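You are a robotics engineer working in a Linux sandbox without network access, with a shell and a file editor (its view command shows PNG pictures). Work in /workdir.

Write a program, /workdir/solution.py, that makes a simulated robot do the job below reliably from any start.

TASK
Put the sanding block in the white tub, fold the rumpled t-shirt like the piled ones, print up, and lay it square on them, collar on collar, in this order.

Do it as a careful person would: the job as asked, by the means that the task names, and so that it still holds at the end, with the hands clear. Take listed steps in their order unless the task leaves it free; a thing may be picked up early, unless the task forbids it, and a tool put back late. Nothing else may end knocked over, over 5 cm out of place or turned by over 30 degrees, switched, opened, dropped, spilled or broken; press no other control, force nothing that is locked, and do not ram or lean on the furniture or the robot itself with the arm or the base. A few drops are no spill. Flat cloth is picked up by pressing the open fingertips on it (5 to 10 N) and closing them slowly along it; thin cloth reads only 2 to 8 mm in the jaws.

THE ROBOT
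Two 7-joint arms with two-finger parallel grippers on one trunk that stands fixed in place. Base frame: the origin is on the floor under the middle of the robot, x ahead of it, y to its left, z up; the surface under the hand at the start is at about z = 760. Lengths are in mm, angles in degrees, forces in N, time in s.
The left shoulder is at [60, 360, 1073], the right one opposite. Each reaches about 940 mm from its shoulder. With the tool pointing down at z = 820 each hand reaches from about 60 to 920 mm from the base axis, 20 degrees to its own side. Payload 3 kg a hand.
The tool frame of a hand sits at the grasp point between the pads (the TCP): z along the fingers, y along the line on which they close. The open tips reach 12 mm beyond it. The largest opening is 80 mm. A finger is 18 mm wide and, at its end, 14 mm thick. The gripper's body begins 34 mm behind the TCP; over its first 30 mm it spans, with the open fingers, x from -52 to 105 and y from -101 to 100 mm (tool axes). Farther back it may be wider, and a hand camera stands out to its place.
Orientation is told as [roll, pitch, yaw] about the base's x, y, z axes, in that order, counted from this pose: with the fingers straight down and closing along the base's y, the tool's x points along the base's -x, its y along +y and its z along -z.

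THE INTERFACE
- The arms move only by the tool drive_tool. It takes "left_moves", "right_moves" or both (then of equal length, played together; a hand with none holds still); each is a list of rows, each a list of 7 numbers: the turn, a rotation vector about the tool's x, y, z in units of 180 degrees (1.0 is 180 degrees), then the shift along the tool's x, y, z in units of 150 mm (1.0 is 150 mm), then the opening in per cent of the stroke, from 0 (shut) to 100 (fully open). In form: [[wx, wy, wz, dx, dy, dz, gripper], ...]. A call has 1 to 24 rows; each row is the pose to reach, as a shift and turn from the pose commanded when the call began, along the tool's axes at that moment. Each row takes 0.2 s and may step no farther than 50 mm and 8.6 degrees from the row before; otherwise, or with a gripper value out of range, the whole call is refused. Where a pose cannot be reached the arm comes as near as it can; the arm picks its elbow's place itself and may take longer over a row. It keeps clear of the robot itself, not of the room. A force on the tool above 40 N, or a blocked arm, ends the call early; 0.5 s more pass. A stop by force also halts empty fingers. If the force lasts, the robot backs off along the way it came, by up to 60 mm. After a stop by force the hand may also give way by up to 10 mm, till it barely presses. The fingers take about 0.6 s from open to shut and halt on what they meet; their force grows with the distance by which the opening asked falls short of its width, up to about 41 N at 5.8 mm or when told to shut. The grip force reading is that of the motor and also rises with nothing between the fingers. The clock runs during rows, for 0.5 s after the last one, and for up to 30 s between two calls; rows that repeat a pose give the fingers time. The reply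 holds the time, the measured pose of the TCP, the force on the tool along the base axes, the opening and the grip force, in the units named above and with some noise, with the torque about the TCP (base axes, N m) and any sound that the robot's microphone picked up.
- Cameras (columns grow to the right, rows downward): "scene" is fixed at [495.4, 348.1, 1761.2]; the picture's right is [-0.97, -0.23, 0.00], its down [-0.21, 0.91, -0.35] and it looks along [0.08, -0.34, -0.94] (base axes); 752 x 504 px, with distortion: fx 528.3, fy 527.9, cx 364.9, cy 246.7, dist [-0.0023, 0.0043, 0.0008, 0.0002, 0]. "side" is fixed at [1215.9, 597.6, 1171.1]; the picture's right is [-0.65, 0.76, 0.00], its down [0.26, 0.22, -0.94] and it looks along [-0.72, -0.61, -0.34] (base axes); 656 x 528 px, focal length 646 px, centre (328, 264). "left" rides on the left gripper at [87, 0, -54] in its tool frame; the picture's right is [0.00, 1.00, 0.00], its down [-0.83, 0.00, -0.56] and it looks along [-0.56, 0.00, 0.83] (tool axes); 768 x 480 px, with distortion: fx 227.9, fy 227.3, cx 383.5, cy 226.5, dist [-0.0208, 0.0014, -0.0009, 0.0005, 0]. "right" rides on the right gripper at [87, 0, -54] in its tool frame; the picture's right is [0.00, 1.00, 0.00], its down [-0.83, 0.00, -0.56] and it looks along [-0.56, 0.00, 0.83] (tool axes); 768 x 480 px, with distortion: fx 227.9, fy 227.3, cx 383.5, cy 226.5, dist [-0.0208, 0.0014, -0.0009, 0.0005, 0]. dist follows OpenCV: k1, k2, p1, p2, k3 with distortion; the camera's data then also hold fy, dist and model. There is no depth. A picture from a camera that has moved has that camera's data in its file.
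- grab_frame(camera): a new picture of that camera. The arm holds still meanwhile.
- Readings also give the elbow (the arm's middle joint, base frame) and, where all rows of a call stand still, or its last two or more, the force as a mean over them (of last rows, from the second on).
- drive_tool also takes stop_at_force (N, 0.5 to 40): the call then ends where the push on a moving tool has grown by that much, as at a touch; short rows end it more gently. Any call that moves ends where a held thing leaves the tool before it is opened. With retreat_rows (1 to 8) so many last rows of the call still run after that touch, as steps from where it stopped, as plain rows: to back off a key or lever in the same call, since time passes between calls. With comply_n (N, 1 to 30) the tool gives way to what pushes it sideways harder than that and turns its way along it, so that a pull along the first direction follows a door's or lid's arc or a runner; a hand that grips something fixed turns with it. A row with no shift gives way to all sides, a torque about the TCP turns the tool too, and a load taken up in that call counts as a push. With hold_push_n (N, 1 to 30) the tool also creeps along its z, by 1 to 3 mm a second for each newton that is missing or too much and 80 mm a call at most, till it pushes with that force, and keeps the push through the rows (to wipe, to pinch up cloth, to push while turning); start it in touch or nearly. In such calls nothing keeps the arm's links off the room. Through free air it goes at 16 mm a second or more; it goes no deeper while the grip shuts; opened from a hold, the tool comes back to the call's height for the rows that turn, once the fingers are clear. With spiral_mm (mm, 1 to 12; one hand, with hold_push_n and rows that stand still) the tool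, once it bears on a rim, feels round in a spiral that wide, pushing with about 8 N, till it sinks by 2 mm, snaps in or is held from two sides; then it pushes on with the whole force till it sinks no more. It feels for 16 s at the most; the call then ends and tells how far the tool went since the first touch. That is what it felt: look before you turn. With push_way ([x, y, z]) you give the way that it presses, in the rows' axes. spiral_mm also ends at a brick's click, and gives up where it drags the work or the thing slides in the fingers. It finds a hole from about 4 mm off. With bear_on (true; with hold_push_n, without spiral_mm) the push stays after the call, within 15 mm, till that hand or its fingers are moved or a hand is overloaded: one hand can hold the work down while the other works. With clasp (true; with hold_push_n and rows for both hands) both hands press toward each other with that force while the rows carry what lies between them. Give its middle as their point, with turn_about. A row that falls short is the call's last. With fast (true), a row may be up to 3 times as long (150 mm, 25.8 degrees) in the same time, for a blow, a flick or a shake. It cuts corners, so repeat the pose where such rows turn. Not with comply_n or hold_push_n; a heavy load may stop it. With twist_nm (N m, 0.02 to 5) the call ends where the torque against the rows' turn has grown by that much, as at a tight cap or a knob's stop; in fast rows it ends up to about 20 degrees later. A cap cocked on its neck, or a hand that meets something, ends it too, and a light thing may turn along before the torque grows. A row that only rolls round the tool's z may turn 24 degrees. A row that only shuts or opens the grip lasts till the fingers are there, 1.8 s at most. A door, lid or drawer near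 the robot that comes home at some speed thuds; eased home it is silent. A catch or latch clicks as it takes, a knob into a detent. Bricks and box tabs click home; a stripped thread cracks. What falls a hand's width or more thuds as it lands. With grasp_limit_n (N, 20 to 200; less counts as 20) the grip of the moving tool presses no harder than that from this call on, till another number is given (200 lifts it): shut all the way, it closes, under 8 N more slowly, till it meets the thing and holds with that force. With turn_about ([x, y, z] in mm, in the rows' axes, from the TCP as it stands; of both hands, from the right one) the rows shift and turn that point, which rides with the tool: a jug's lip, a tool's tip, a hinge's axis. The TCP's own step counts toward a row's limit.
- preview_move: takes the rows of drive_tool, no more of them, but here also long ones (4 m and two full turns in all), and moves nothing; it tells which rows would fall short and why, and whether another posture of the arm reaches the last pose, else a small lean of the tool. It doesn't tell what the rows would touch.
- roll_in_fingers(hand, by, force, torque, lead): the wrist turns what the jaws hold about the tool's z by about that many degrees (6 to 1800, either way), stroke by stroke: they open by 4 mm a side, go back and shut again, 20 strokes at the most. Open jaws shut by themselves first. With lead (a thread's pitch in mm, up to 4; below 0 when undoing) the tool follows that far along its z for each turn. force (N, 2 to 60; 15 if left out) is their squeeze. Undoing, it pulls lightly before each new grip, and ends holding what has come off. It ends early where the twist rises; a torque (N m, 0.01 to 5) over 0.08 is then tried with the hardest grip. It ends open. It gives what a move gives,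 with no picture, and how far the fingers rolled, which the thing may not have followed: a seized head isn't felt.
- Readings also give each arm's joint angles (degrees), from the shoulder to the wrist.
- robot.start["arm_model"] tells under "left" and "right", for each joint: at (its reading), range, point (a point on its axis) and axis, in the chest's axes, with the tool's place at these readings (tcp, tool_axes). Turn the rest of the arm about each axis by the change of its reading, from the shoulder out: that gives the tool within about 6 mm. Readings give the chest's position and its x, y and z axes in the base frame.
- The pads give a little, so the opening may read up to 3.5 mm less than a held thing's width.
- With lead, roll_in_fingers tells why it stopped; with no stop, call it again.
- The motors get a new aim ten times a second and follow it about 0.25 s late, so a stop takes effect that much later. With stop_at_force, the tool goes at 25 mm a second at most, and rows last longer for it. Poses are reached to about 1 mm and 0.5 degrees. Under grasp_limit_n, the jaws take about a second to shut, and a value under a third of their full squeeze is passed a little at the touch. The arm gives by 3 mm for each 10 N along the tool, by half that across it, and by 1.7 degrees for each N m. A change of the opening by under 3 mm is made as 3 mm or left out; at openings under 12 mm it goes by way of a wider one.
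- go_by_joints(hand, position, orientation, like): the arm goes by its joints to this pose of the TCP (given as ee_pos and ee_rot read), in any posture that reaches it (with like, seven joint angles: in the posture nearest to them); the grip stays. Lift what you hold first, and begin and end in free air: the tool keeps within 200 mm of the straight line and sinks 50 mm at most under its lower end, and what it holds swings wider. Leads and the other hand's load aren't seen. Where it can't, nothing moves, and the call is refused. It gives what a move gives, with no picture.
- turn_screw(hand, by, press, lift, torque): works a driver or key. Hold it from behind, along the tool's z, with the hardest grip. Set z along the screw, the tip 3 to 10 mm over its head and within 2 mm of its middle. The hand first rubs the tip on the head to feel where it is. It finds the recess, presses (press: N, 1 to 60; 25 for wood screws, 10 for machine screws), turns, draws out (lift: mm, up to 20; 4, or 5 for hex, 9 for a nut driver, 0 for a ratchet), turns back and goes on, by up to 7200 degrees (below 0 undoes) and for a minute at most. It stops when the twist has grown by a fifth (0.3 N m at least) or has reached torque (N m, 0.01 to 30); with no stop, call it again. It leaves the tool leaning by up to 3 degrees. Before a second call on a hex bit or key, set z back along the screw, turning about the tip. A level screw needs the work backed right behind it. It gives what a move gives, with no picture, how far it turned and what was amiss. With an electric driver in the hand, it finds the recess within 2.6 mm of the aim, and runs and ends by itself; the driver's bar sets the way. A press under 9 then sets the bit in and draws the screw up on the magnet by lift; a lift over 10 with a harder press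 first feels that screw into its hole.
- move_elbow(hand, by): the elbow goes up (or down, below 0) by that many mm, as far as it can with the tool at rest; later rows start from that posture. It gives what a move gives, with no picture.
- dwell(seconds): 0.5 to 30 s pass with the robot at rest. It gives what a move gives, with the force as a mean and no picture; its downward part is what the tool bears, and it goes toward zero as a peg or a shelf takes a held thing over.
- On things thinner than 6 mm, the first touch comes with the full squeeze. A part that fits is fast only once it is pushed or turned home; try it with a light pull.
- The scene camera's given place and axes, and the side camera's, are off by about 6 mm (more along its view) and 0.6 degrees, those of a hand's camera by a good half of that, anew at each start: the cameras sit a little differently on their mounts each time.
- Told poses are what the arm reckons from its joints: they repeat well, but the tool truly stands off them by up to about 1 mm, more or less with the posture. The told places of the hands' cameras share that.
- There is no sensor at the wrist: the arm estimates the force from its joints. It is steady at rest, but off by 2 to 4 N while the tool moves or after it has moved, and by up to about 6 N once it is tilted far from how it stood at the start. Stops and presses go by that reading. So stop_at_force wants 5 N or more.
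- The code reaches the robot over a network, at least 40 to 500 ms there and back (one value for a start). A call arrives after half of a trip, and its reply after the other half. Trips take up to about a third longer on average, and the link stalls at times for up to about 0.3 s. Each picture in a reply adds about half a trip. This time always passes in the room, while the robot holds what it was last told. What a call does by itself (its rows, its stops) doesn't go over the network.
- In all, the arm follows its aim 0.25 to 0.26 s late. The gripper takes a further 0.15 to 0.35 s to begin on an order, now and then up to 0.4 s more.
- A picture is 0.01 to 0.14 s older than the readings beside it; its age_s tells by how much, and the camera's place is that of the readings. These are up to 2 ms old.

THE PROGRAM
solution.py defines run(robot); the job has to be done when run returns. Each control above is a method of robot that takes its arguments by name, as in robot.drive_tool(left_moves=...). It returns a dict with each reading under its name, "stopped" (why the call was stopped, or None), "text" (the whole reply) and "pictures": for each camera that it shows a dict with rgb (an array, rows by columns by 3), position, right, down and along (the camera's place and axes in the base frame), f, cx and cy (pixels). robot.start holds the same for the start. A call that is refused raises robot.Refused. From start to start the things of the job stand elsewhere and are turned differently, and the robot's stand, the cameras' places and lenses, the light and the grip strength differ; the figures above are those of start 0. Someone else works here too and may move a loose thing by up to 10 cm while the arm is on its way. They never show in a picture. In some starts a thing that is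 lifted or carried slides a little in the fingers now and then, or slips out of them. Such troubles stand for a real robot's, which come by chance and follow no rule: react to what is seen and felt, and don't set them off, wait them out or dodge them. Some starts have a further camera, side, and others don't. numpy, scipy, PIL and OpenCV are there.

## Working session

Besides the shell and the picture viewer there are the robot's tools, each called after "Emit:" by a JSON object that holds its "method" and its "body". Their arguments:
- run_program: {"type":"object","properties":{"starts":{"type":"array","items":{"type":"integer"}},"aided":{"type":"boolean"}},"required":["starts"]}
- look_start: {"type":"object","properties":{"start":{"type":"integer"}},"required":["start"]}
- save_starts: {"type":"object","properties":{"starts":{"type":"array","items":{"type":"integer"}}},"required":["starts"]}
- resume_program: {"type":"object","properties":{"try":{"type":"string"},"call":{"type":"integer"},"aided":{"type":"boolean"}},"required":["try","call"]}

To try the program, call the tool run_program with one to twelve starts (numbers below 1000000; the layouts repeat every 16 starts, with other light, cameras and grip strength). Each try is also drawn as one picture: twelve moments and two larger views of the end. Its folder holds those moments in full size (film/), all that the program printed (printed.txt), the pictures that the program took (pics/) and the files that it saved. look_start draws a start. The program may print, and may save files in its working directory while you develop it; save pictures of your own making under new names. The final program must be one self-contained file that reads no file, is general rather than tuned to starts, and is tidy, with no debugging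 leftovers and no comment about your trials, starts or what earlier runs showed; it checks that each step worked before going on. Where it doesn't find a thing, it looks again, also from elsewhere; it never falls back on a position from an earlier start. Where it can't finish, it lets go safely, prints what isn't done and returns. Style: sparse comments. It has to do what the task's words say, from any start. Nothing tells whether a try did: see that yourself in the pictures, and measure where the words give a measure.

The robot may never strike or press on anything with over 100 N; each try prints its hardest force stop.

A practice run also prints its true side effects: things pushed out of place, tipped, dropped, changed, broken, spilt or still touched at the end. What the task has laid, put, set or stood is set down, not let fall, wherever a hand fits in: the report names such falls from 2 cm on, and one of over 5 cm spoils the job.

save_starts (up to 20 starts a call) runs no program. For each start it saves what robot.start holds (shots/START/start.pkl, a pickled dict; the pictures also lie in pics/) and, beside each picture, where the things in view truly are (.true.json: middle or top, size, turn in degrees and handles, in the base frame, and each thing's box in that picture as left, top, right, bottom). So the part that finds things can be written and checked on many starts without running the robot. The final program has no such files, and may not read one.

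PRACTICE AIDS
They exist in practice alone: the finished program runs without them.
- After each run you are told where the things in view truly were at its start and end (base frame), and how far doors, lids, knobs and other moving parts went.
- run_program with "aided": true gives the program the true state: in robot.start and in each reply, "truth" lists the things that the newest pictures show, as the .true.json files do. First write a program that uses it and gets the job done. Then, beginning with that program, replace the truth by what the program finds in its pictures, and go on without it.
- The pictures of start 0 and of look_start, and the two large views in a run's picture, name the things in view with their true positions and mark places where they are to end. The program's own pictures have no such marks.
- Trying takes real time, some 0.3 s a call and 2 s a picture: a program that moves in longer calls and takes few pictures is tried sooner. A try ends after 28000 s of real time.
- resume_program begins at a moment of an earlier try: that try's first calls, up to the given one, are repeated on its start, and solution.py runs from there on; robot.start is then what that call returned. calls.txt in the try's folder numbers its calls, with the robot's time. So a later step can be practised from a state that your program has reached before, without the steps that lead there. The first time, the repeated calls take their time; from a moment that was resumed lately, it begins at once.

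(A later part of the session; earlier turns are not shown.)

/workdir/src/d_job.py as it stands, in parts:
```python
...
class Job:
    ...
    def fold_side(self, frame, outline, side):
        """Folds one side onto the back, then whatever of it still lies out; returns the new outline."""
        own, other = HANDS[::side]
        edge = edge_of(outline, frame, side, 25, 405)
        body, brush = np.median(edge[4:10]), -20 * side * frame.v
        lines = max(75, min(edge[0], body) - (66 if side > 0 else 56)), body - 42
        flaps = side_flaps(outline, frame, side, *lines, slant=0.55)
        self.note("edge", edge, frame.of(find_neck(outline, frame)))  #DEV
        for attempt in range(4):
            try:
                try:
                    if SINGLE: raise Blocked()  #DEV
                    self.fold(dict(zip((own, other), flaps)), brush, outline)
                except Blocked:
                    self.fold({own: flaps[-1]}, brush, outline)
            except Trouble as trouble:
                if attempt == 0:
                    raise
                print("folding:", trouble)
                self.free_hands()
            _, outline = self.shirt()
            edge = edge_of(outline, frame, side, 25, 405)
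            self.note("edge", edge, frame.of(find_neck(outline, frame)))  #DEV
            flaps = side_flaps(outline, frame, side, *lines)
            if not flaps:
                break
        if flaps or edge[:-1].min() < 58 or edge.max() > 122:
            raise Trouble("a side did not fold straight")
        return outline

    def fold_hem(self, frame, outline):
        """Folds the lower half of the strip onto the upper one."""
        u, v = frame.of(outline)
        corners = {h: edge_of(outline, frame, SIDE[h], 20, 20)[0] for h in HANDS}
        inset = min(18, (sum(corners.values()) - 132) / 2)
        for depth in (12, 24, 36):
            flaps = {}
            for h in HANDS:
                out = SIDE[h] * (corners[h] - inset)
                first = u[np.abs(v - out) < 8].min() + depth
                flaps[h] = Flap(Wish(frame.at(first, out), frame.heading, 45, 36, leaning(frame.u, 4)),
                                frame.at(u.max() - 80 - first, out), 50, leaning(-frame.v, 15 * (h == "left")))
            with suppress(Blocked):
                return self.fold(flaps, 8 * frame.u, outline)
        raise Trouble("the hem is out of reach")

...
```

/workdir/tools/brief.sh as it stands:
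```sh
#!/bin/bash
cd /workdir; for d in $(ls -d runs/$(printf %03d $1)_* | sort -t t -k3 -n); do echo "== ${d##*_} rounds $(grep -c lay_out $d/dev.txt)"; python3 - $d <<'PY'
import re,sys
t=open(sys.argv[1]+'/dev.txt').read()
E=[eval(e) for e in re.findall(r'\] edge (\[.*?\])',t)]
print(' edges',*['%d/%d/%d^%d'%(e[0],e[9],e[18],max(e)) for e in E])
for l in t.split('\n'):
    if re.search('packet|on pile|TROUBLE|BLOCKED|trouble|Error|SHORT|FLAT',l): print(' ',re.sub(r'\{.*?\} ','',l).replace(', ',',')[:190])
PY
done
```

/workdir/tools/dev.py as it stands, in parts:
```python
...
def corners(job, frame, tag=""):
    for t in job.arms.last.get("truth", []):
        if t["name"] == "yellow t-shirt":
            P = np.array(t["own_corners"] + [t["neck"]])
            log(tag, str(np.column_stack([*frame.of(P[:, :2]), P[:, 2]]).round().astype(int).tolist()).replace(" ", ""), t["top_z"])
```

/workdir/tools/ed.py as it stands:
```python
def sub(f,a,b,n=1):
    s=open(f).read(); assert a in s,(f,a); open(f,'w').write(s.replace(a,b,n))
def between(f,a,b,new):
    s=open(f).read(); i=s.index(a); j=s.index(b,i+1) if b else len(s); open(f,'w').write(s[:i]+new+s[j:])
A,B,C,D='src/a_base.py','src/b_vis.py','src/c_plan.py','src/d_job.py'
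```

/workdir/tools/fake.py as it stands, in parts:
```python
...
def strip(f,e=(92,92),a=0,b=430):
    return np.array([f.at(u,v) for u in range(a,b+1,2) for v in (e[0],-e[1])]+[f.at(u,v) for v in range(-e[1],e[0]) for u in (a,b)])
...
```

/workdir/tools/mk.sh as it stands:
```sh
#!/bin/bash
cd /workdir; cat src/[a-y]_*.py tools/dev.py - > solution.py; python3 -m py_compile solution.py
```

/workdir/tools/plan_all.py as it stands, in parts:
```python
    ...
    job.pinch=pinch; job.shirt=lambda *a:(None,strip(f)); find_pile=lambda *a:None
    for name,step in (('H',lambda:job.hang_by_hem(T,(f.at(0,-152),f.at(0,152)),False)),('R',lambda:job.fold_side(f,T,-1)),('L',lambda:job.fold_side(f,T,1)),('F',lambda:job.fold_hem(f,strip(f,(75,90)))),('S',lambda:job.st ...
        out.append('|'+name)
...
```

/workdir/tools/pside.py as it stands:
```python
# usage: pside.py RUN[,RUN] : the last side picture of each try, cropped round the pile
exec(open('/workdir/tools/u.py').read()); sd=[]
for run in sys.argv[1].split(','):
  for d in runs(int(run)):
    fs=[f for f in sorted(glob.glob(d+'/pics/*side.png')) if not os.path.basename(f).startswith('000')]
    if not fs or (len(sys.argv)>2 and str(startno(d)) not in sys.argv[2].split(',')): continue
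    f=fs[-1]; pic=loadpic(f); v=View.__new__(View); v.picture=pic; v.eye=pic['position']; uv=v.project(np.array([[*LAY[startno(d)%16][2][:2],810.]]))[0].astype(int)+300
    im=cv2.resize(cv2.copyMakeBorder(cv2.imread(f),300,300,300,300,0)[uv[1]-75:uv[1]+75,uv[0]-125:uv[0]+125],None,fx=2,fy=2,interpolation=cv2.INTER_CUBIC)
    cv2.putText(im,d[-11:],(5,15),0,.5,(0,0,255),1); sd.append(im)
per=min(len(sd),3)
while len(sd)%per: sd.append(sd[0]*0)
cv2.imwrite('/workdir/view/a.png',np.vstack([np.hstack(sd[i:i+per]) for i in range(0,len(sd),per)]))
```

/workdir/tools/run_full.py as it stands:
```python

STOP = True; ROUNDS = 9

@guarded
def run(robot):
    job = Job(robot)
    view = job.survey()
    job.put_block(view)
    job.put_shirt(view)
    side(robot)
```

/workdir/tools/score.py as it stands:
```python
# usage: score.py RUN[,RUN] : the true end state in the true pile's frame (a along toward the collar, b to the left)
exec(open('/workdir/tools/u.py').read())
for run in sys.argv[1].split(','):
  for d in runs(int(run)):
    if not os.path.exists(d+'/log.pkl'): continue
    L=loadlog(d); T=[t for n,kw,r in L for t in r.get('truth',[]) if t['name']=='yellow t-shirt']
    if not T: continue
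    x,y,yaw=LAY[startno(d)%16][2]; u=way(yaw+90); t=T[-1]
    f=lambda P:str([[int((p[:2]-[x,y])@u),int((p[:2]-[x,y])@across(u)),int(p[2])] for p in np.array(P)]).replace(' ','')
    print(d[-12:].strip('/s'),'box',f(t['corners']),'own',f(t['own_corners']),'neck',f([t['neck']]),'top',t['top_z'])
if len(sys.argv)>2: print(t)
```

View /workdir/view/a.png

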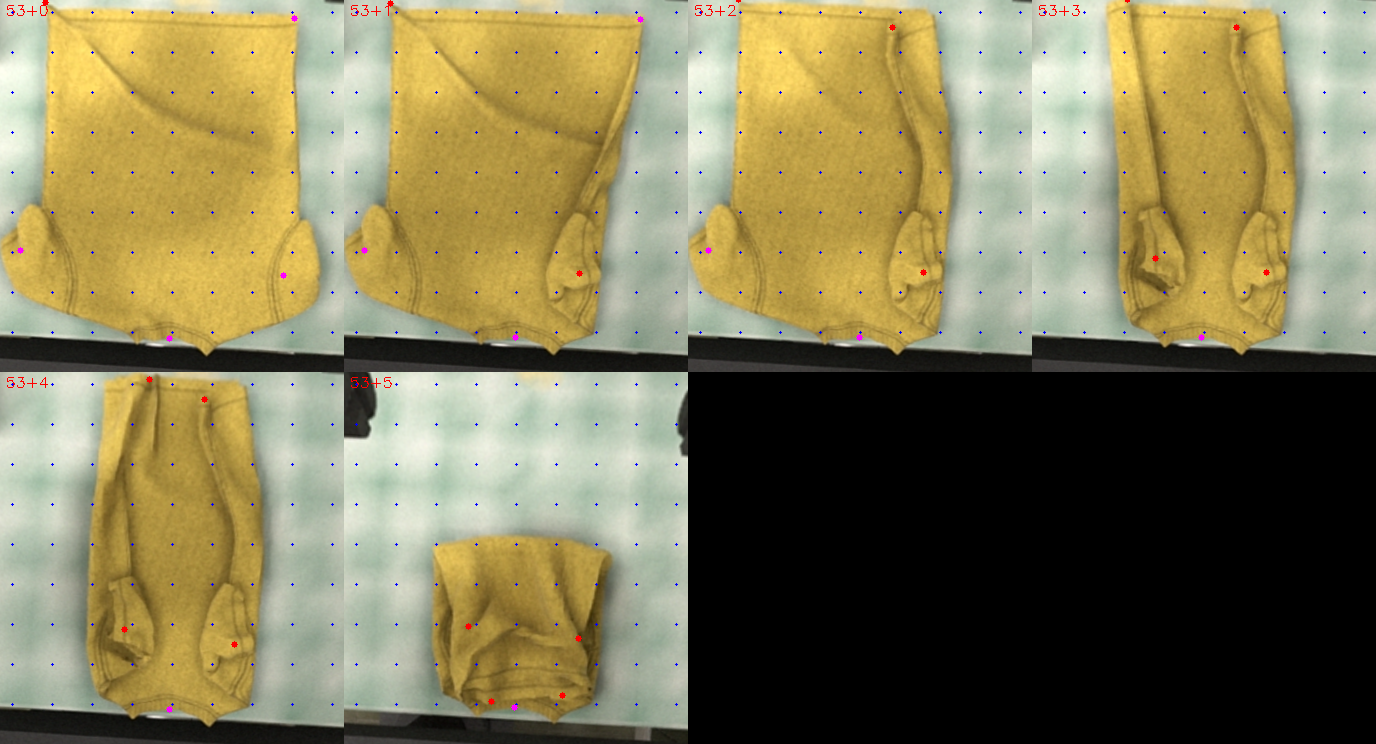

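```bash
cd /workdir; python3 tools/pside.py 46,48,45 42,43,46,56,53,39
```

```text
(no output)
```

View /workdir/view/a.png

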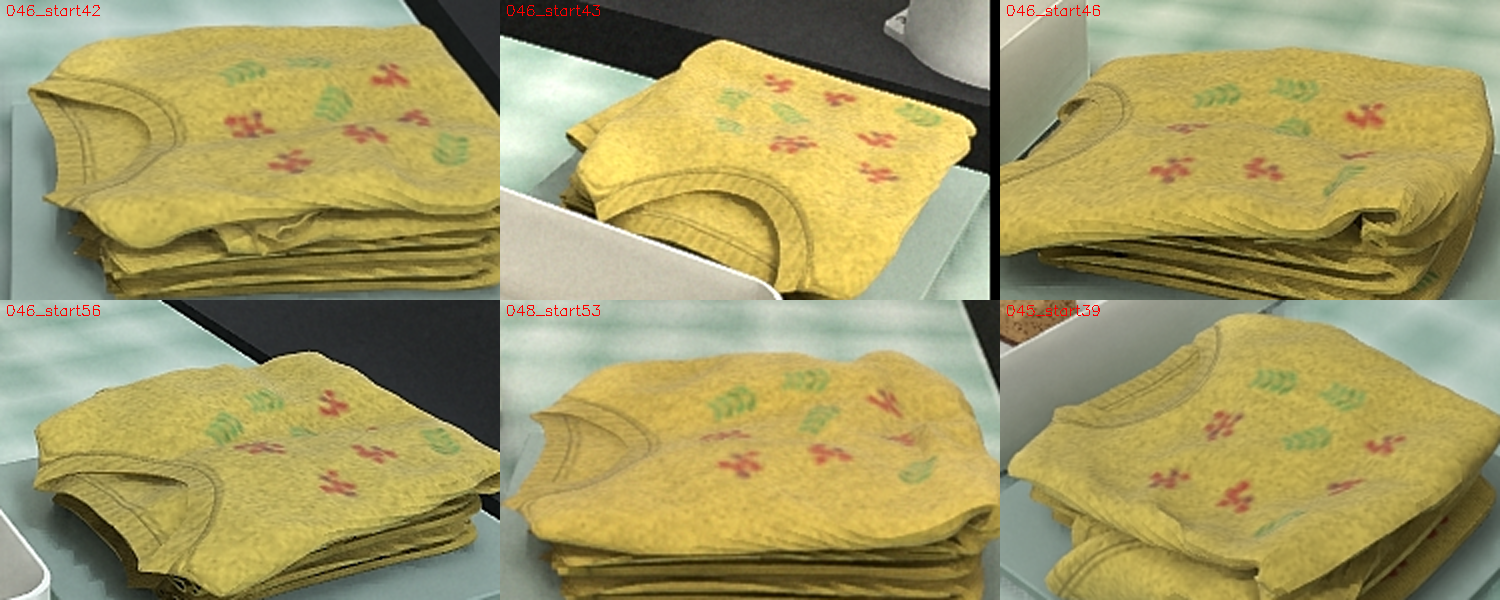

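```bash
cd /workdir; python3 - <<'EOF'
exec(open('tools/ed.py').read())
sub(D,"min(edge[0], body) - (66 if side > 0 else 56)), body - 42","min(edge[0], body) - 67), body - 42")
sub(D,'''        inset = min(18, (sum(corners.values()) - 132) / 2)
        for depth in (12, 24, 36):
            flaps = {}
''','''        for depth, span in ((12, 120), (12, 134), (24, 134), (36, 134)):
            inset, flaps = min(16, (sum(corners.values()) - span) / 2), {}
''')
sub('tools/plan_all.py',"strip(f,(75,90))","strip(f,(72,74))")
EOF
tools/mk.sh < tools/run_full.py; (python3 tools/plan_all.py 2,8,5,6 2 1 > /tmp/p1.txt &  python3 tools/plan_all.py 1,3,9,0,14 2 > /tmp/p2.txt; wait); cat /tmp/p1.txt /tmp/p2.txt | sed 's/|H.*|F/|F/'
```

```text
2 [0, 13, -3] |F -92^4/88^13 m18 |S -92^5/88^5 m24
2 [7, -5, -1] |F X -75^12/105^12 m11 |S -90^5/90^5 m24
8 [5, -3, 0] |F X -74^12/106^12 m11 |S -89^5/91^5 m24
8 [-8, 7, 0] |F -89^13/91^4 m18 |S -89^5/91^5 m24
5 [-3, 8, -2] |F -91^4/89^13 m18 |S -91^5/89^5 m23
5 [-1, -10, -1] |F -90^13/90^4 m18 |S -90^5/90^5 m23
6 [-5, -7, 2] |F -87^13/93^4 m18 |S -87^5/93^5 m18
6 [-4, 0, 4] |F -85^13/95^4 m18 |S -85^13/95^5 m23
1 [2, -6, -4] |F -78^12/87^4 m12 |S -93^5/87^5 m24
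1 [-8, 9, 3] |F -86^13/94^4 m18 |S -86^5/94^5 m24
3 [2, 6, 0] |F -89^13/91^4 m18 |S -89^5/91^5 m24
3 [7, 9, -4] |F -63^11/87^13 m13 |S -93^5/87^5 m24
9 [6, -13, 2] |F -57^20/93^4 m13 |S -87^5/93^5 m24
9 [-5, 10, 0] |F -74^15/91^4 m15 |S -89^5/91^5 m24
0 [-3, -2, -4] |F -63^16/87^4 m13 |S -93^5/87^5 m24
0 [-6, 5, 1] |F -73^15/92^4 m15 |S -88^5/92^5 m24
14 [2, -3, 4] |F -55^22/95^4 m13 |S -85^5/95^5 m24
14 [8, 5, 1] |F -58^24/92^4 m13 |S -88^5/92^5 m24
```

Emit:
{"method": "run_program", "body": {"starts": [48,49,50,54,57,61,63,69], "aided": true}}

```text
start 48: the program ran to its end; ended at 299 s after 146 calls; force stops 0; side effects: none; picture: runs/049_start48/film.png
truly, at the start (base frame, mm): sanding block middle [602.0, -239.0, 774.0], turned -116.0 degrees; shirt tub top [816.0, 253.0, 764.0], turned -89.0 degrees; yellow t-shirt middle [502.0, 30.0, 792.0], its own corners (two of the hem, then the upper outer ends) [[423.0, 34.0, 761.0], [496.0, 34.0, 761.0], [540.0, -74.0, 761.0], [456.0, 112.0, 761.0]], the middle of its top edge [583.0, -2.0, 765.0], 20% lying open; folded yellow t-shirt middle [519.0, 337.0, 800.0], turned -92.0 degrees; folded yellow t-shirt middle [518.0, 326.0, 779.0], turned -94.0 degrees; shirt pile board middle [518.0, 332.0, 764.0], turned -93.0 degrees; drying box door middle [901.0, -226.0, 887.0], turned to 0.0 degrees (shut 0.0, open 110.0); drying box knob middle [894.0, -404.0, 840.0], turned to -35.0 degrees (shut -35.0, open 35.0); white tub middle [816.0, 253.0, 800.0], turned -89.0 degrees; drying box plug middle [820.0, -598.0, 920.0], turned -180.0 degrees; paint cup middle [820.0, 450.0, 790.0], turned -90.0 degrees; drying box cord middle [872.0, -540.0, 791.0]
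truly, at the end (base frame, mm): sanding block middle [836.0, 254.0, 778.0], turned -176.0 degrees; shirt tub top [816.0, 253.0, 764.0], turned -89.0 degrees; yellow t-shirt middle [507.0, 338.0, 823.0], its own corners (two of the hem, then the upper outer ends) [[588.0, 401.0, 815.0], [566.0, 294.0, 815.0], [550.0, 254.0, 814.0], [528.0, 414.0, 827.0]], the middle of its top edge [637.0, 336.0, 810.0], 30% lying open; folded yellow t-shirt middle [519.0, 337.0, 800.0], turned -92.0 degrees; folded yellow t-shirt middle [518.0, 326.0, 779.0], turned -94.0 degrees; shirt pile board middle [518.0, 332.0, 764.0], turned -93.0 degrees; white tub middle [816.0, 253.0, 800.0], turned -89.0 degrees
truly, parts that move: drying box door turns from 0 (shut) to 110 (open) degrees: 0 at the start, 0 to 0 on the way, 0 at the end; drying box knob turns from -35 (shut) to 35 (open) degrees: -35 at the start, -35 to -35 on the way, -35 at the end; press screw turns from 0 (shut) to 1620 (open) degrees: 0 at the start, 0 to 0 on the way, 0 at the end; kitchen scale tare button slides from 0 (shut) to 2 (open) mm: -0 at the start, -0 to -0 on the way, -0 at the end; press ram slides from 0 (shut) to 36 (open) mm: 0 at the start, 0 to 0 on the way, 0 at the end; press plate slides from 0 (shut) to 14 (open) mm: -0 at the start, -0 to -0 on the way, -0 at the end; drying box fan turns from 0 (shut) to 360 (open) degrees: 0 at the start, 0 to 0 on the way, 0 at the end

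start 49: the program ran to its end; ended at 286 s after 144 calls; force stops 0; side effects: none; picture: runs/049_start49/film.png
truly, at the start (base frame, mm): sanding block middle [600.0, -246.0, 774.0], turned 151.0 degrees; shirt tub top [741.0, 289.0, 764.0], turned -89.0 degrees; yellow t-shirt middle [514.0, -12.0, 792.0], its own corners (two of the hem, then the upper outer ends) [[436.0, -5.0, 761.0], [508.0, -8.0, 761.0], [548.0, -118.0, 761.0], [472.0, 72.0, 761.0]], the middle of its top edge [594.0, -47.0, 765.0], 21% lying open; folded yellow t-shirt middle [466.0, 380.0, 800.0], turned -90.0 degrees; folded yellow t-shirt middle [465.0, 371.0, 779.0], turned -92.0 degrees; shirt pile board middle [465.0, 375.0, 764.0], turned -91.0 degrees; white tub middle [741.0, 289.0, 800.0], turned -89.0 degrees; drying box door middle [851.0, -176.0, 887.0], turned to 0.0 degrees (shut 0.0, open 110.0); paint cup middle [770.0, 500.0, 790.0], turned -90.0 degrees; drying box knob middle [844.0, -354.0, 840.0], turned to -35.0 degrees (shut -35.0, open 35.0)
truly, at the end (base frame, mm): sanding block middle [751.0, 289.0, 778.0], turned 1.0 degrees; shirt tub top [741.0, 289.0, 764.0], turned -89.0 degrees; yellow t-shirt middle [458.0, 373.0, 822.0], its own corners (two of the hem, then the upper outer ends) [[549.0, 433.0, 817.0], [534.0, 325.0, 821.0], [492.0, 341.0, 823.0], [483.0, 407.0, 823.0]], the middle of its top edge [573.0, 365.0, 812.0], 30% lying open; folded yellow t-shirt middle [466.0, 380.0, 800.0], turned -90.0 degrees; folded yellow t-shirt middle [465.0, 371.0, 779.0], turned -92.0 degrees; shirt pile board middle [465.0, 375.0, 764.0], turned -91.0 degrees; white tub middle [741.0, 289.0, 800.0], turned -89.0 degrees
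truly, parts that move: drying box door turns from 0 (shut) to 110 (open) degrees: 0 at the start, 0 to 0 on the way, 0 at the end; drying box knob turns from -35 (shut) to 35 (open) degrees: -35 at the start, -35 to -35 on the way, -35 at the end; press screw turns from 0 (shut) to 1620 (open) degrees: 0 at the start, 0 to 0 on the way, 0 at the end; press ram slides from 0 (shut) to 36 (open) mm: 0 at the start, 0 to 0 on the way, 0 at the end; press plate slides from 0 (shut) to 14 (open) mm: -0 at the start, -0 to -0 on the way, -0 at the end; kitchen scale tare button slides from 0 (shut) to 2 (open) mm: -0 at the start, -0 to -0 on the way, -0 at the end; drying box fan turns from 0 (shut) to 360 (open) degrees: 0 at the start, 0 to 0 on the way, 0 at the end

start 50: the program ran to its end; ended at 260 s after 140 calls; force stops 0; side effects: none; picture: runs/049_start50/film.png
truly, at the start (base frame, mm): sanding block middle [482.0, -246.0, 774.0], turned -100.0 degrees; shirt tub top [663.0, 292.0, 764.0], turned -92.0 degrees; yellow t-shirt middle [377.0, 70.0, 792.0], its own corners (two of the hem, then the upper outer ends) [[298.0, 68.0, 761.0], [371.0, 74.0, 761.0], [423.0, -30.0, 761.0], [325.0, 149.0, 761.0]], the middle of its top edge [460.0, 45.0, 765.0], 21% lying open; drying box door middle [751.0, -176.0, 887.0], turned to 0.0 degrees (shut 0.0, open 110.0); folded yellow t-shirt middle [369.0, 390.0, 800.0], turned -89.0 degrees; white tub middle [663.0, 292.0, 800.0], turned -92.0 degrees; folded yellow t-shirt middle [369.0, 382.0, 779.0], turned -92.0 degrees; drying box knob middle [744.0, -354.0, 840.0], turned to -35.0 degrees (shut -35.0, open 35.0); shirt pile board middle [368.0, 385.0, 764.0], turned -91.0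 degrees; drying box plug middle [670.0, -548.0, 920.0], turned 180.0 degrees; paint cup middle [670.0, 500.0, 790.0], turned -90.0 degrees; drying box cord middle [721.0, -490.0, 791.0]
truly, at the end (base frame, mm): sanding block middle [688.0, 295.0, 778.0], turned -1.0 degrees; shirt tub top [663.0, 292.0, 764.0], turned -92.0 degrees; yellow t-shirt middle [353.0, 388.0, 822.0], its own corners (two of the hem, then the upper outer ends) [[449.0, 457.0, 815.0], [435.0, 336.0, 817.0], [377.0, 316.0, 824.0], [374.0, 444.0, 825.0]], the middle of its top edge [475.0, 384.0, 812.0], 30% lying open; folded yellow t-shirt middle [370.0, 390.0, 800.0], turned -89.0 degrees; folded yellow t-shirt middle [369.0, 382.0, 779.0], turned -92.0 degrees; shirt pile board middle [368.0, 385.0, 764.0], turned -91.0 degrees; drying box plug middle [670.0, -548.0, 920.0], turned 180.0 degrees; white tub middle [663.0, 292.0, 800.0], turned -92.0 degrees
truly, parts that move: drying box door turns from 0 (shut) to 110 (open) degrees: 0 at the start, 0 to 0 on the way, 0 at the end; drying box knob turns from -35 (shut) to 35 (open) degrees: -35 at the start, -35 to -35 on the way, -35 at the end; press screw turns from 0 (shut) to 1620 (open) degrees: 0 at the start, 0 to 0 on the way, 0 at the end; kitchen scale tare button slides from 0 (shut) to 2 (open) mm: -0 at the start, -0 to -0 on the way, -0 at the end; press ram slides from 0 (shut) to 36 (open) mm: 0 at the start, 0 to 0 on the way, 0 at the end; press plate slides from 0 (shut) to 14 (open) mm: -0 at the start, -0 to -0 on the way, -0 at the end; drying box fan turns from 0 (shut) to 360 (open) degrees: 0 at the start, 0 to 0 on the way, 0 at the end

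start 54: the program ran to its end; ended at 218 s after 103 calls; force stops 0; side effects: none; picture: runs/049_start54/film.png
truly, at the start (base frame, mm): sanding block middle [525.0, -351.0, 774.0], turned 147.0 degrees; shirt tub top [660.0, 198.0, 764.0], turned -87.0 degrees; yellow t-shirt middle [342.0, -136.0, 792.0], its own corners (two of the hem, then the upper outer ends) [[263.0, -139.0, 761.0], [335.0, -132.0, 761.0], [390.0, -235.0, 761.0], [289.0, -58.0, 761.0]], the middle of its top edge [425.0, -160.0, 765.0], 21% lying open; drying box door middle [751.0, -276.0, 887.0], turned to 0.0 degrees (shut 0.0, open 110.0); white tub middle [660.0, 198.0, 800.0], turned -87.0 degrees; folded yellow t-shirt middle [369.0, 170.0, 800.0], turned -87.0 degrees; paint cup middle [670.0, 400.0, 790.0], turned -90.0 degrees; press screw middle [970.0, 120.0, 963.0], turned to 0.0 degrees (shut 0.0, open 1620.0); drying box knob middle [744.0, -454.0, 840.0], turned to -35.0 degrees (shut -35.0, open 35.0); bead jar lid middle [820.0, 410.0, 847.0], turned -90.0 degrees; folded yellow t-shirt middle [370.0, 163.0, 779.0], turned -90.0 degrees; shirt pile board middle [368.0, 165.0, 764.0], turned -88.0 degrees
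truly, at the end (base frame, mm): sanding block middle [690.0, 202.0, 778.0], turned -177.0 degrees; shirt tub top [660.0, 198.0, 764.0], turned -87.0 degrees; yellow t-shirt middle [401.0, -216.0, 769.0], its own corners (two of the hem, then the upper outer ends) [[605.0, -179.0, 777.0], [613.0, -239.0, 775.0], [311.0, -246.0, 776.0], [299.0, -137.0, 784.0]], the middle of its top edge [211.0, -219.0, 762.0], 46% lying open; folded yellow t-shirt middle [369.0, 170.0, 800.0], turned -87.0 degrees; drying box door middle [751.0, -276.0, 887.0], turned to 0.0 degrees (shut 0.0, open 110.0); folded yellow t-shirt middle [370.0, 163.0, 779.0], turned -90.0 degrees; shirt pile board middle [368.0, 165.0, 764.0], turned -88.0 degrees
truly, parts that move: drying box door turns from 0 (shut) to 110 (open) degrees: 0 at the start, 0 to 0 on the way, 0 at the end; press screw turns from 0 (shut) to 1620 (open) degrees: 0 at the start, 0 to 0 on the way, 0 at the end; drying box knob turns from -35 (shut) to 35 (open) degrees: -35 at the start, -35 to -35 on the way, -35 at the end; press plate slides from 0 (shut) to 14 (open) mm: -0 at the start, -0 to -0 on the way, -0 at the end; press ram slides from 0 (shut) to 36 (open) mm: 0 at the start, 0 to 0 on the way, 0 at the end; drying box fan turns from 0 (shut) to 360 (open) degrees: 0 at the start, 0 to 0 on the way, 0 at the end
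shirt: a side did not fold straight
FAILED Trouble('a side did not fold straight')

start 57: the program ran to its end; ended at 179 s after 95 calls; force stops 0; side effects: none; picture: runs/049_start57/film.png
truly, at the start (base frame, mm): sanding block middle [620.0, -261.0, 774.0], turned -91.0 degrees; shirt tub top [758.0, 199.0, 764.0], turned -89.0 degrees; yellow t-shirt middle [433.0, -14.0, 792.0], its own corners (two of the hem, then the upper outer ends) [[354.0, -15.0, 761.0], [427.0, -10.0, 761.0], [479.0, -114.0, 761.0], [382.0, 65.0, 761.0]], the middle of its top edge [516.0, -39.0, 765.0], 20% lying open; folded yellow t-shirt middle [473.0, 224.0, 800.0], turned -88.0 degrees; folded yellow t-shirt middle [473.0, 216.0, 779.0], turned -90.0 degrees; shirt pile board middle [472.0, 219.0, 764.0], turned -89.0 degrees; white tub middle [758.0, 199.0, 800.0], turned -89.0 degrees; drying box door middle [851.0, -276.0, 887.0], turned to 0.0 degrees (shut 0.0, open 110.0); drying box plug middle [770.0, -648.0, 920.0], turned -180.0 degrees; drying box knob middle [844.0, -454.0, 840.0], turned to -35.0 degrees (shut -35.0, open 35.0)
truly, at the end (base frame, mm): sanding block middle [781.0, 197.0, 778.0], turned 0.0 degrees; shirt tub top [758.0, 199.0, 764.0], turned -89.0 degrees; yellow t-shirt middle [502.0, -228.0, 769.0], its own corners (two of the hem, then the upper outer ends) [[726.0, -193.0, 780.0], [713.0, -241.0, 774.0], [410.0, -294.0, 778.0], [406.0, -217.0, 778.0]], the middle of its top edge [311.0, -217.0, 762.0], 47% lying open; folded yellow t-shirt middle [473.0, 224.0, 800.0], turned -88.0 degrees; drying box door middle [851.0, -276.0, 887.0], turned to 0.0 degrees (shut 0.0, open 110.0); folded yellow t-shirt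 middle [473.0, 216.0, 779.0], turned -90.0 degrees; shirt pile board middle [472.0, 219.0, 764.0], turned -89.0 degrees
truly, parts that move: drying box door turns from 0 (shut) to 110 (open) degrees: 0 at the start, 0 to 0 on the way, 0 at the end; drying box knob turns from -35 (shut) to 35 (open) degrees: -35 at the start, -35 to -35 on the way, -35 at the end; press plate slides from 0 (shut) to 14 (open) mm: -0 at the start, -0 to -0 on the way, -0 at the end; press screw turns from 0 (shut) to 1620 (open) degrees: 0 at the start, 0 to 0 on the way, 0 at the end; drying box fan turns from 0 (shut) to 360 (open) degrees: 0 at the start, 0 to 0 on the way, 0 at the end
shirt: a side did not fold straight
FAILED Trouble('a side did not fold straight')

start 61: the program ran to its end; ended at 180 s after 86 calls; force stops 0; side effects: none; picture: runs/049_start61/film.png
truly, at the start (base frame, mm): sanding block middle [696.0, -160.0, 774.0], turned 127.0 degrees; shirt tub top [845.0, 305.0, 764.0], turned -90.0 degrees; yellow t-shirt middle [543.0, 49.0, 792.0], its own corners (two of the hem, then the upper outer ends) [[469.0, 21.0, 761.0], [536.0, 50.0, 761.0], [619.0, -31.0, 761.0], [468.0, 106.0, 761.0]], the middle of its top edge [630.0, 51.0, 765.0], 20% lying open; folded yellow t-shirt middle [567.0, 382.0, 800.0], turned -87.0 degrees; folded yellow t-shirt middle [568.0, 375.0, 779.0], turned -89.0 degrees; shirt pile board middle [566.0, 377.0, 764.0], turned -88.0 degrees; drying box door middle [951.0, -176.0, 887.0], turned to 0.0 degrees (shut 0.0, open 110.0)
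truly, at the end (base frame, mm): sanding block middle [874.0, 313.0, 778.0], turned 180.0 degrees; shirt tub top [845.0, 305.0, 764.0], turned -90.0 degrees; yellow t-shirt middle [577.0, -105.0, 769.0], its own corners (two of the hem, then the upper outer ends) [[796.0, -78.0, 774.0], [792.0, -146.0, 774.0], [485.0, -178.0, 776.0], [491.0, -36.0, 780.0]], the middle of its top edge [387.0, -93.0, 754.0], 51% lying open; drying box door middle [951.0, -176.0, 887.0], turned to 0.0 degrees (shut 0.0, open 110.0); folded yellow t-shirt middle [567.0, 382.0, 800.0], turned -87.0 degrees; folded yellow t-shirt middle [568.0, 375.0, 779.0], turned -89.0 degrees; shirt pile board middle [566.0, 377.0, 764.0], turned -88.0 degrees
truly, parts that move: drying box door turns from 0 (shut) to 110 (open) degrees: 0 at the start, 0 to 0 on the way, 0 at the end; drying box knob turns from -35 (shut) to 35 (open) degrees: -35 at the start, -35 to -35 on the way, -35 at the end; press screw turns from 0 (shut) to 1620 (open) degrees: 0 at the start, 0 to 0 on the way, 0 at the end; kitchen scale tare button slides from 0 (shut) to 2 (open) mm: -0 at the start, -0 to -0 on the way, -0 at the end; press ram slides from 0 (shut) to 36 (open) mm: 0 at the start, 0 to 0 on the way, 0 at the end; press plate slides from 0 (shut) to 14 (open) mm: -0 at the start, -0 to -0 on the way, -0 at the end
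shirt: a side did not fold straight
FAILED Trouble('a side did not fold straight')

start 63: the program ran to its end; ended at 296 s after 142 calls; force stops 0; side effects: none; picture: runs/049_start63/film.png
truly, at the start (base frame, mm): sanding block middle [493.0, -201.0, 774.0], turned -29.0 degrees; shirt tub top [646.0, 295.0, 764.0], turned -87.0 degrees; yellow t-shirt middle [332.0, 82.0, 792.0], its own corners (two of the hem, then the upper outer ends) [[258.0, 54.0, 761.0], [325.0, 83.0, 761.0], [409.0, 2.0, 761.0], [257.0, 139.0, 761.0]], the middle of its top edge [419.0, 85.0, 765.0], 21% lying open; drying box door middle [751.0, -176.0, 887.0], turned to 0.0 degrees (shut 0.0, open 110.0); folded yellow t-shirt middle [364.0, 362.0, 800.0], turned -91.0 degrees; white tub middle [646.0, 295.0, 800.0], turned -87.0 degrees; folded yellow t-shirt middle [362.0, 352.0, 779.0], turned -93.0 degrees; drying box knob middle [744.0, -354.0, 840.0], turned to -35.0 degrees (shut -35.0, open 35.0); shirt pile board middle [362.0, 357.0, 764.0], turned -92.0 degrees; drying box plug middle [670.0, -548.0, 920.0], turned -180.0 degrees
truly, at the end (base frame, mm): sanding block middle [672.0, 302.0, 778.0], turned 2.0 degrees; shirt tub top [646.0, 295.0, 764.0], turned -87.0 degrees; yellow t-shirt middle [341.0, 361.0, 823.0], its own corners (two of the hem, then the upper outer ends) [[431.0, 421.0, 817.0], [434.0, 329.0, 821.0], [358.0, 288.0, 823.0], [371.0, 375.0, 816.0]], the middle of its top edge [457.0, 367.0, 812.0], 29% lying open; folded yellow t-shirt middle [364.0, 362.0, 800.0], turned -91.0 degrees; folded yellow t-shirt middle [362.0, 352.0, 779.0], turned -93.0 degrees; shirt pile board middle [362.0, 357.0, 764.0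], turned -92.0 degrees; drying box plug middle [670.0, -548.0, 920.0], turned -180.0 degrees; white tub middle [646.0, 295.0, 800.0], turned -87.0 degrees
truly, parts that move: drying box door turns from 0 (shut) to 110 (open) degrees: 0 at the start, 0 to 0 on the way, 0 at the end; drying box knob turns from -35 (shut) to 35 (open) degrees: -35 at the start, -35 to -35 on the way, -35 at the end; press screw turns from 0 (shut) to 1620 (open) degrees: 0 at the start, 0 to 0 on the way, 0 at the end; kitchen scale tare button slides from 0 (shut) to 2 (open) mm: -0 at the start, -0 to -0 on the way, -0 at the end; press ram slides from 0 (shut) to 36 (open) mm: 0 at the start, 0 to 0 on the way, 0 at the end; press plate slides from 0 (shut) to 14 (open) mm: -0 at the start, -0 to -0 on the way, -0 at the end

start 69: the program ran to its end; ended at 330 s after 166 calls; force stops 0; side effects: none; picture: runs/049_start69/film.png
truly, at the start (base frame, mm): sanding block middle [478.0, -350.0, 774.0], turned -111.0 degrees; shirt tub top [650.0, 198.0, 764.0], turned -88.0 degrees; yellow t-shirt middle [345.0, -44.0, 792.0], its own corners (two of the hem, then the upper outer ends) [[274.0, -79.0, 761.0], [337.0, -43.0, 761.0], [429.0, -116.0, 761.0], [265.0, 5.0, 761.0]], the middle of its top edge [431.0, -32.0, 765.0], 20% lying open; white tub middle [650.0, 198.0, 800.0], turned -88.0 degrees; drying box door middle [751.0, -276.0, 887.0], turned to 0.0 degrees (shut 0.0, open 110.0); drying box knob middle [744.0, -454.0, 840.0], turned to -35.0 degrees (shut -35.0, open 35.0); press screw middle [970.0, 120.0, 963.0], turned to 0.0 degrees (shut 0.0, open 1620.0); drying box plug middle [670.0, -648.0, 920.0], turned -180.0 degrees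; folded yellow t-shirt middle [369.0, 226.0, 800.0], turned -87.0 degrees; paint cup middle [670.0, 400.0, 790.0], turned -90.0 degrees; bead jar lid middle [820.0, 410.0, 847.0], turned -90.0 degrees; folded yellow t-shirt middle [370.0, 219.0, 779.0], turned -90.0 degrees; shirt pile board middle [368.0, 221.0, 764.0], turned -88.0 degrees; press ram middle [970.0, 100.0, 861.0], slid to 0.0 (shut 0.0, open 36.0); press plate middle [970.0, 100.0, 829.0], slid to -0.0 (shut 0.0, open 14.0); bead jar middle [820.0, 410.0, 805.0], turned -90.0 degrees
truly, at the end (base frame, mm): sanding block middle [676.0, 204.0, 778.0], turned -179.0 degrees; shirt tub top [650.0, 198.0, 764.0], turned -88.0 degrees; yellow t-shirt middle [409.0, -206.0, 769.0], its own corners (two of the hem, then the upper outer ends) [[615.0, -168.0, 781.0], [626.0, -229.0, 784.0], [326.0, -268.0, 770.0], [326.0, -127.0, 786.0]], the middle of its top edge [220.0, -197.0, 762.0], 48% lying open; folded yellow t-shirt middle [369.0, 226.0, 800.0], turned -87.0 degrees; folded yellow t-shirt middle [370.0, 219.0, 779.0], turned -90.0 degrees; drying box door middle [751.0, -276.0, 887.0], turned to 0.0 degrees (shut 0.0, open 110.0); shirt pile board middle [368.0, 221.0, 764.0], turned -88.0 degrees
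truly, parts that move: drying box door turns from 0 (shut) to 110 (open) degrees: 0 at the start, 0 to 0 on the way, 0 at the end; drying box knob turns from -35 (shut) to 35 (open) degrees: -35 at the start, -35 to -35 on the way, -35 at the end; press screw turns from 0 (shut) to 1620 (open) degrees: 0 at the start, 0 to 0 on the way, 0 at the end; press ram slides from 0 (shut) to 36 (open) mm: 0 at the start, 0 to 0 on the way, 0 at the end; press plate slides from 0 (shut) to 14 (open) mm: -0 at the start, -0 to -0 on the way, -0 at the end; drying box fan turns from 0 (shut) to 360 (open) degrees: 0 at the start, 0 to 0 on the way, 0 at the end
spreading: a pinch took no cloth
spreading: a pinch took no cloth
spreading: a pinch took no cloth
shirt: a side did not fold straight
FAILED Trouble('a side did not fold straight')
```

```bash
cd /workdir; tools/brief.sh 49 | grep -v FLAT | cut -c1-170; python3 tools/score.py 49; python3 tools/fin.py 49
```

```text
== start48 rounds 3
 edges 155/159/169^182 83/97/109^115 148/151/153^203 79/87/95^97
  [228] packet 195 231 [[89,88,86,87,87,88,88,89,89],[95,93,94,96,103,109,102,100,101]]
  match 0.90 [295] on pile [-26,-2,3] 122 [99,96,96,95,97,97,94,92,87,87]
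  match 0.98 [298] on pile [-24,2,0] 124 [94,98,97,95,95,92,90,88,87,87]
== start49 rounds 3
 edges 155/159/179^202 85/103/109^111 153/161/159^214 101/99/101^104
  [224] packet 189 221 [[105,106,106,109,107,108,108,109,109],[87,87,88,91,93,96,96,96,95]]
  match 0.99 [282] on pile [-22,-2,-3] 114 [87,93,93,97,97,95,95,95,95,95]
  match 0.98 [285] on pile [-24,-4,-3] 114 [109,111,111,111,109,107,101,97,93,91]
== start50 rounds 3
 edges 160/161/175^198 94/99/101^102 152/157/163^208 88/93/97^97
  [195] packet 200 225 [[96,94,92,92,92,92,94,94,93],[101,98,96,96,98,98,100,100,99]]
  match 0.98 [257] on pile [-14,0,0] 122 [89,99,101,99,97,95,93,91,91,91]
  match 0.99 [260] on pile [-14,0,0] 122 [97,99,99,99,97,95,95,95,95,95]
== start54 rounds 3
 edges 153/160/164^211 77/92/84^92 157/156/138^201 47/76/78^89
  TROUBLE a side did not fold straight
== start57 rounds 3
 edges 150/157/180^195 86/93/92^97 153/158/156^219 44/80/99^99
  TROUBLE a side did not fold straight
== start61 rounds 3
 edges 156/158/167^193 104/104/93^106 156/160/157^213 52/86/101^101
  TROUBLE a side did not fold straight
== start63 rounds 3
 edges 157/162/171^192 81/96/99^99 143/148/119^192 91/102/105^107
  [224] packet 200 218 [[102,102,102,104,106,106,105,105,101],[90,90,90,90,90,90,92,91,89]]
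  match 0.98 [292] on pile [-6,4,6] 126 [83,102,105,107,106,103,102,100,97,94]
  match 0.98 [295] on pile [-4,2,3] 126 [85,96,96,94,95,94,94,91,92,93]
== start69 rounds 6
 edges 155/166/141^205 77/92/97^98 149/154/128^192 53/86/96^97
  trouble: a pinch took no cloth
  trouble: a pinch took no cloth
  trouble: a pinch took no cloth
  TROUBLE a side did not fold straight
049_start48 box [[111,-83,815],[97,100,810],[-113,78,829],[-104,-89,819]] own [[66,66,815],[48,-41,815],[33,-81,814],[6,77,827]] neck [[117,3,810]] top 847.0
049_start49 box [[106,75,815],[-100,91,824],[-112,-90,823],[98,-103,817]] own [[83,53,817],[68,-55,821],[26,-39,823],[17,27,823]] neck [[107,-15,812]] top 841.0
049_start50 box [[95,-95,818],[92,89,815],[-113,85,831],[-112,-87,832]] own [[81,65,815],[65,-55,817],[6,-74,824],[5,53,825]] neck [[105,-7,812]] top 842.0
049_start54 box [[222,-352,766],[-176,-310,766],[-180,-456,766],[228,-472,762]] own [[217,-360,777],[222,-421,775],[-79,-412,776],[-85,-302,784]] neck [[-178,-380,762]] top 799.0
049_start57 box [[230,-407,764],[-152,-341,770],[-173,-527,776],[226,-526,772]] own [[238,-425,780],[223,-473,774],[-81,-515,778],[-82,-438,778]] neck [[-177,-435,762]] top 796.0
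049_start61 box [[209,-442,770],[-187,-376,764],[-208,-552,768],[201,-592,762]] own [[204,-471,774],[197,-539,774],[-111,-554,776],[-97,-413,780]] neck [[-204,-464,754]] top 799.0
049_start63 box [[89,-89,822],[65,102,822],[-116,95,828],[-110,-93,821]] own [[65,60,817],[70,-31,821],[-4,-74,823],[6,13,816]] neck [[92,6,812]] top 842.0
049_start69 box [[237,-520,762],[236,-392,768],[-151,-320,768],[-169,-511,767]] own [[225,-406,781],[232,-467,784],[-68,-491,770],[-61,-350,786]] neck [[-170,-414,762]] top 796.0
```

View /workdir/view/a.png

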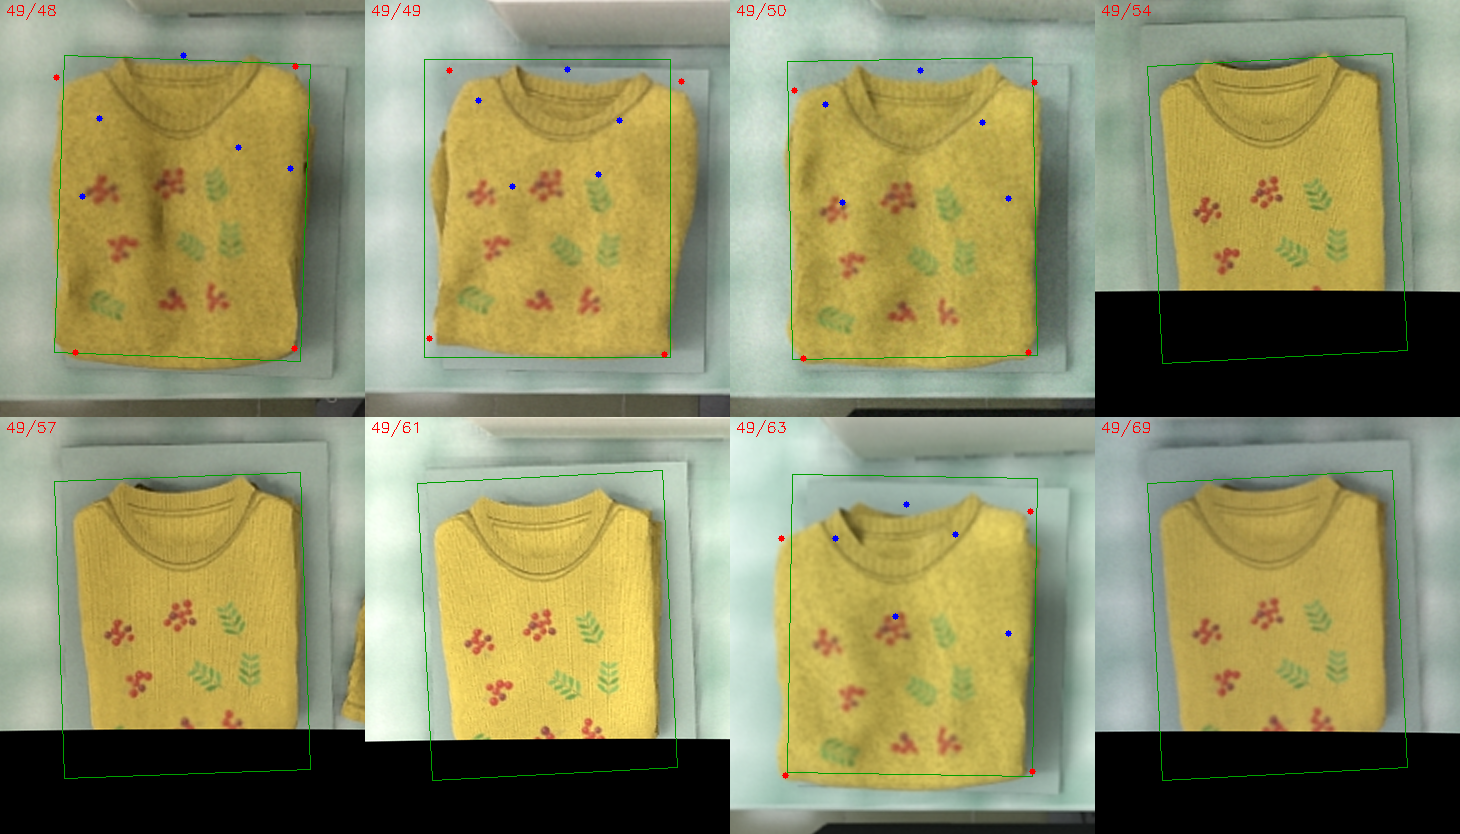

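```bash
cd /workdir; for d in runs/046_* runs/049_*; do echo -n "${d#runs/} "; sed 's/{[^}]*} //g' $d/dev.txt | grep -A14 FLAT | grep -E "pinched|folded|edge" | sed -E 's/^\[[0-9]+\] //; s/edge \[([0-9]+),.*/e\1/; s/(pinched|folded) l\[([^]]*)\] w([0-9.]+).*/[\2]\3/' | tr '\n' ' ' | cut -d' ' -f5-10; echo; done | grep .; python3 tools/flat.py 49 54,57,61,69 1,2 -15 0.8
```

```text
046_start42 e148 [602,23,774,1,0,0]3.1 [602,-82,778,1,0,0]3.1 e80 [620,-46,776,-74,-12,0]3.8 [285,-48,810,-74,-15,0]3.6
046_start43 e151 [697,-61,775,0,0,0]4.3 [696,-167,780,0,-7,-9]4.3 e75 [721,-140,778,-60,-16,-5]3.1 [374,-137,811,-60,-15,0]3.1
046_start46 e149 [765,38,774,1,0,0]5.4 [767,-70,779,2,-6,-10]5.1 e69 [790,-45,777,-59,-17,-7]3.6 [460,-52,810,-58,-15,-1]3.6
046_start51 e149 [690,-25,775,3,0,0]2.0 [694,-131,778,3,-2,-3]2.0 e87 [712,-92,776,-72,-12,0]3.8 [375,-106,809,-72,-15,-1]3.6
046_start53 
046_start56 e148 [591,32,775,3,0,0]2.7 [596,-74,780,3,0,0]2.7 e71 [616,-49,777,-72,-12,0]3.6 [270,-64,810,-72,-15,-1]3.6
049_start48 e148 [722,-22,774,1,0,0]2.6 [723,-132,780,1,-7,-10]2.4 e79 [742,-100,777,-59,-12,-3]3.7 [405,-106,810,-59,-15,-1]3.5
049_start49 e153 [688,15,775,-43,0,0]0.0 [686,9,775,-44,0,0]2.3 [690,-93,778,-44,0,0]2.3 e101 [714,-42,775,-74,-12,1]7.2
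049_start50 e152 [589,20,775,-44,0,0]1.9 [589,-89,781,-45,0,0]1.9 e88 [615,-44,777,-75,-11,1]3.3 [258,-45,810,-75,-15,0]3.3
049_start54 e157 [596,-63,775,61,0,0]2.3 [595,-173,781,59,0,0]2.3 e47 
049_start57 e153 [695,-74,775,47,0,0]3.0 [697,-183,782,47,-10,-12]3.0 e44 
049_start61 e156 [769,46,774,45,0,0]3.0 [766,-62,779,45,-5,-8]3.0 e52 
049_start63 e143 [589,21,774,-45,0,0]0.0 [589,13,774,-45,0,0]2.0 [590,-90,780,-45,0,0]2.0 e91 [618,-35,776,-74,-12,1]2.8
049_start69 e149 [600,-68,775,44,0,0]4.0 [596,-175,780,44,0,0]4.0 e53 
```

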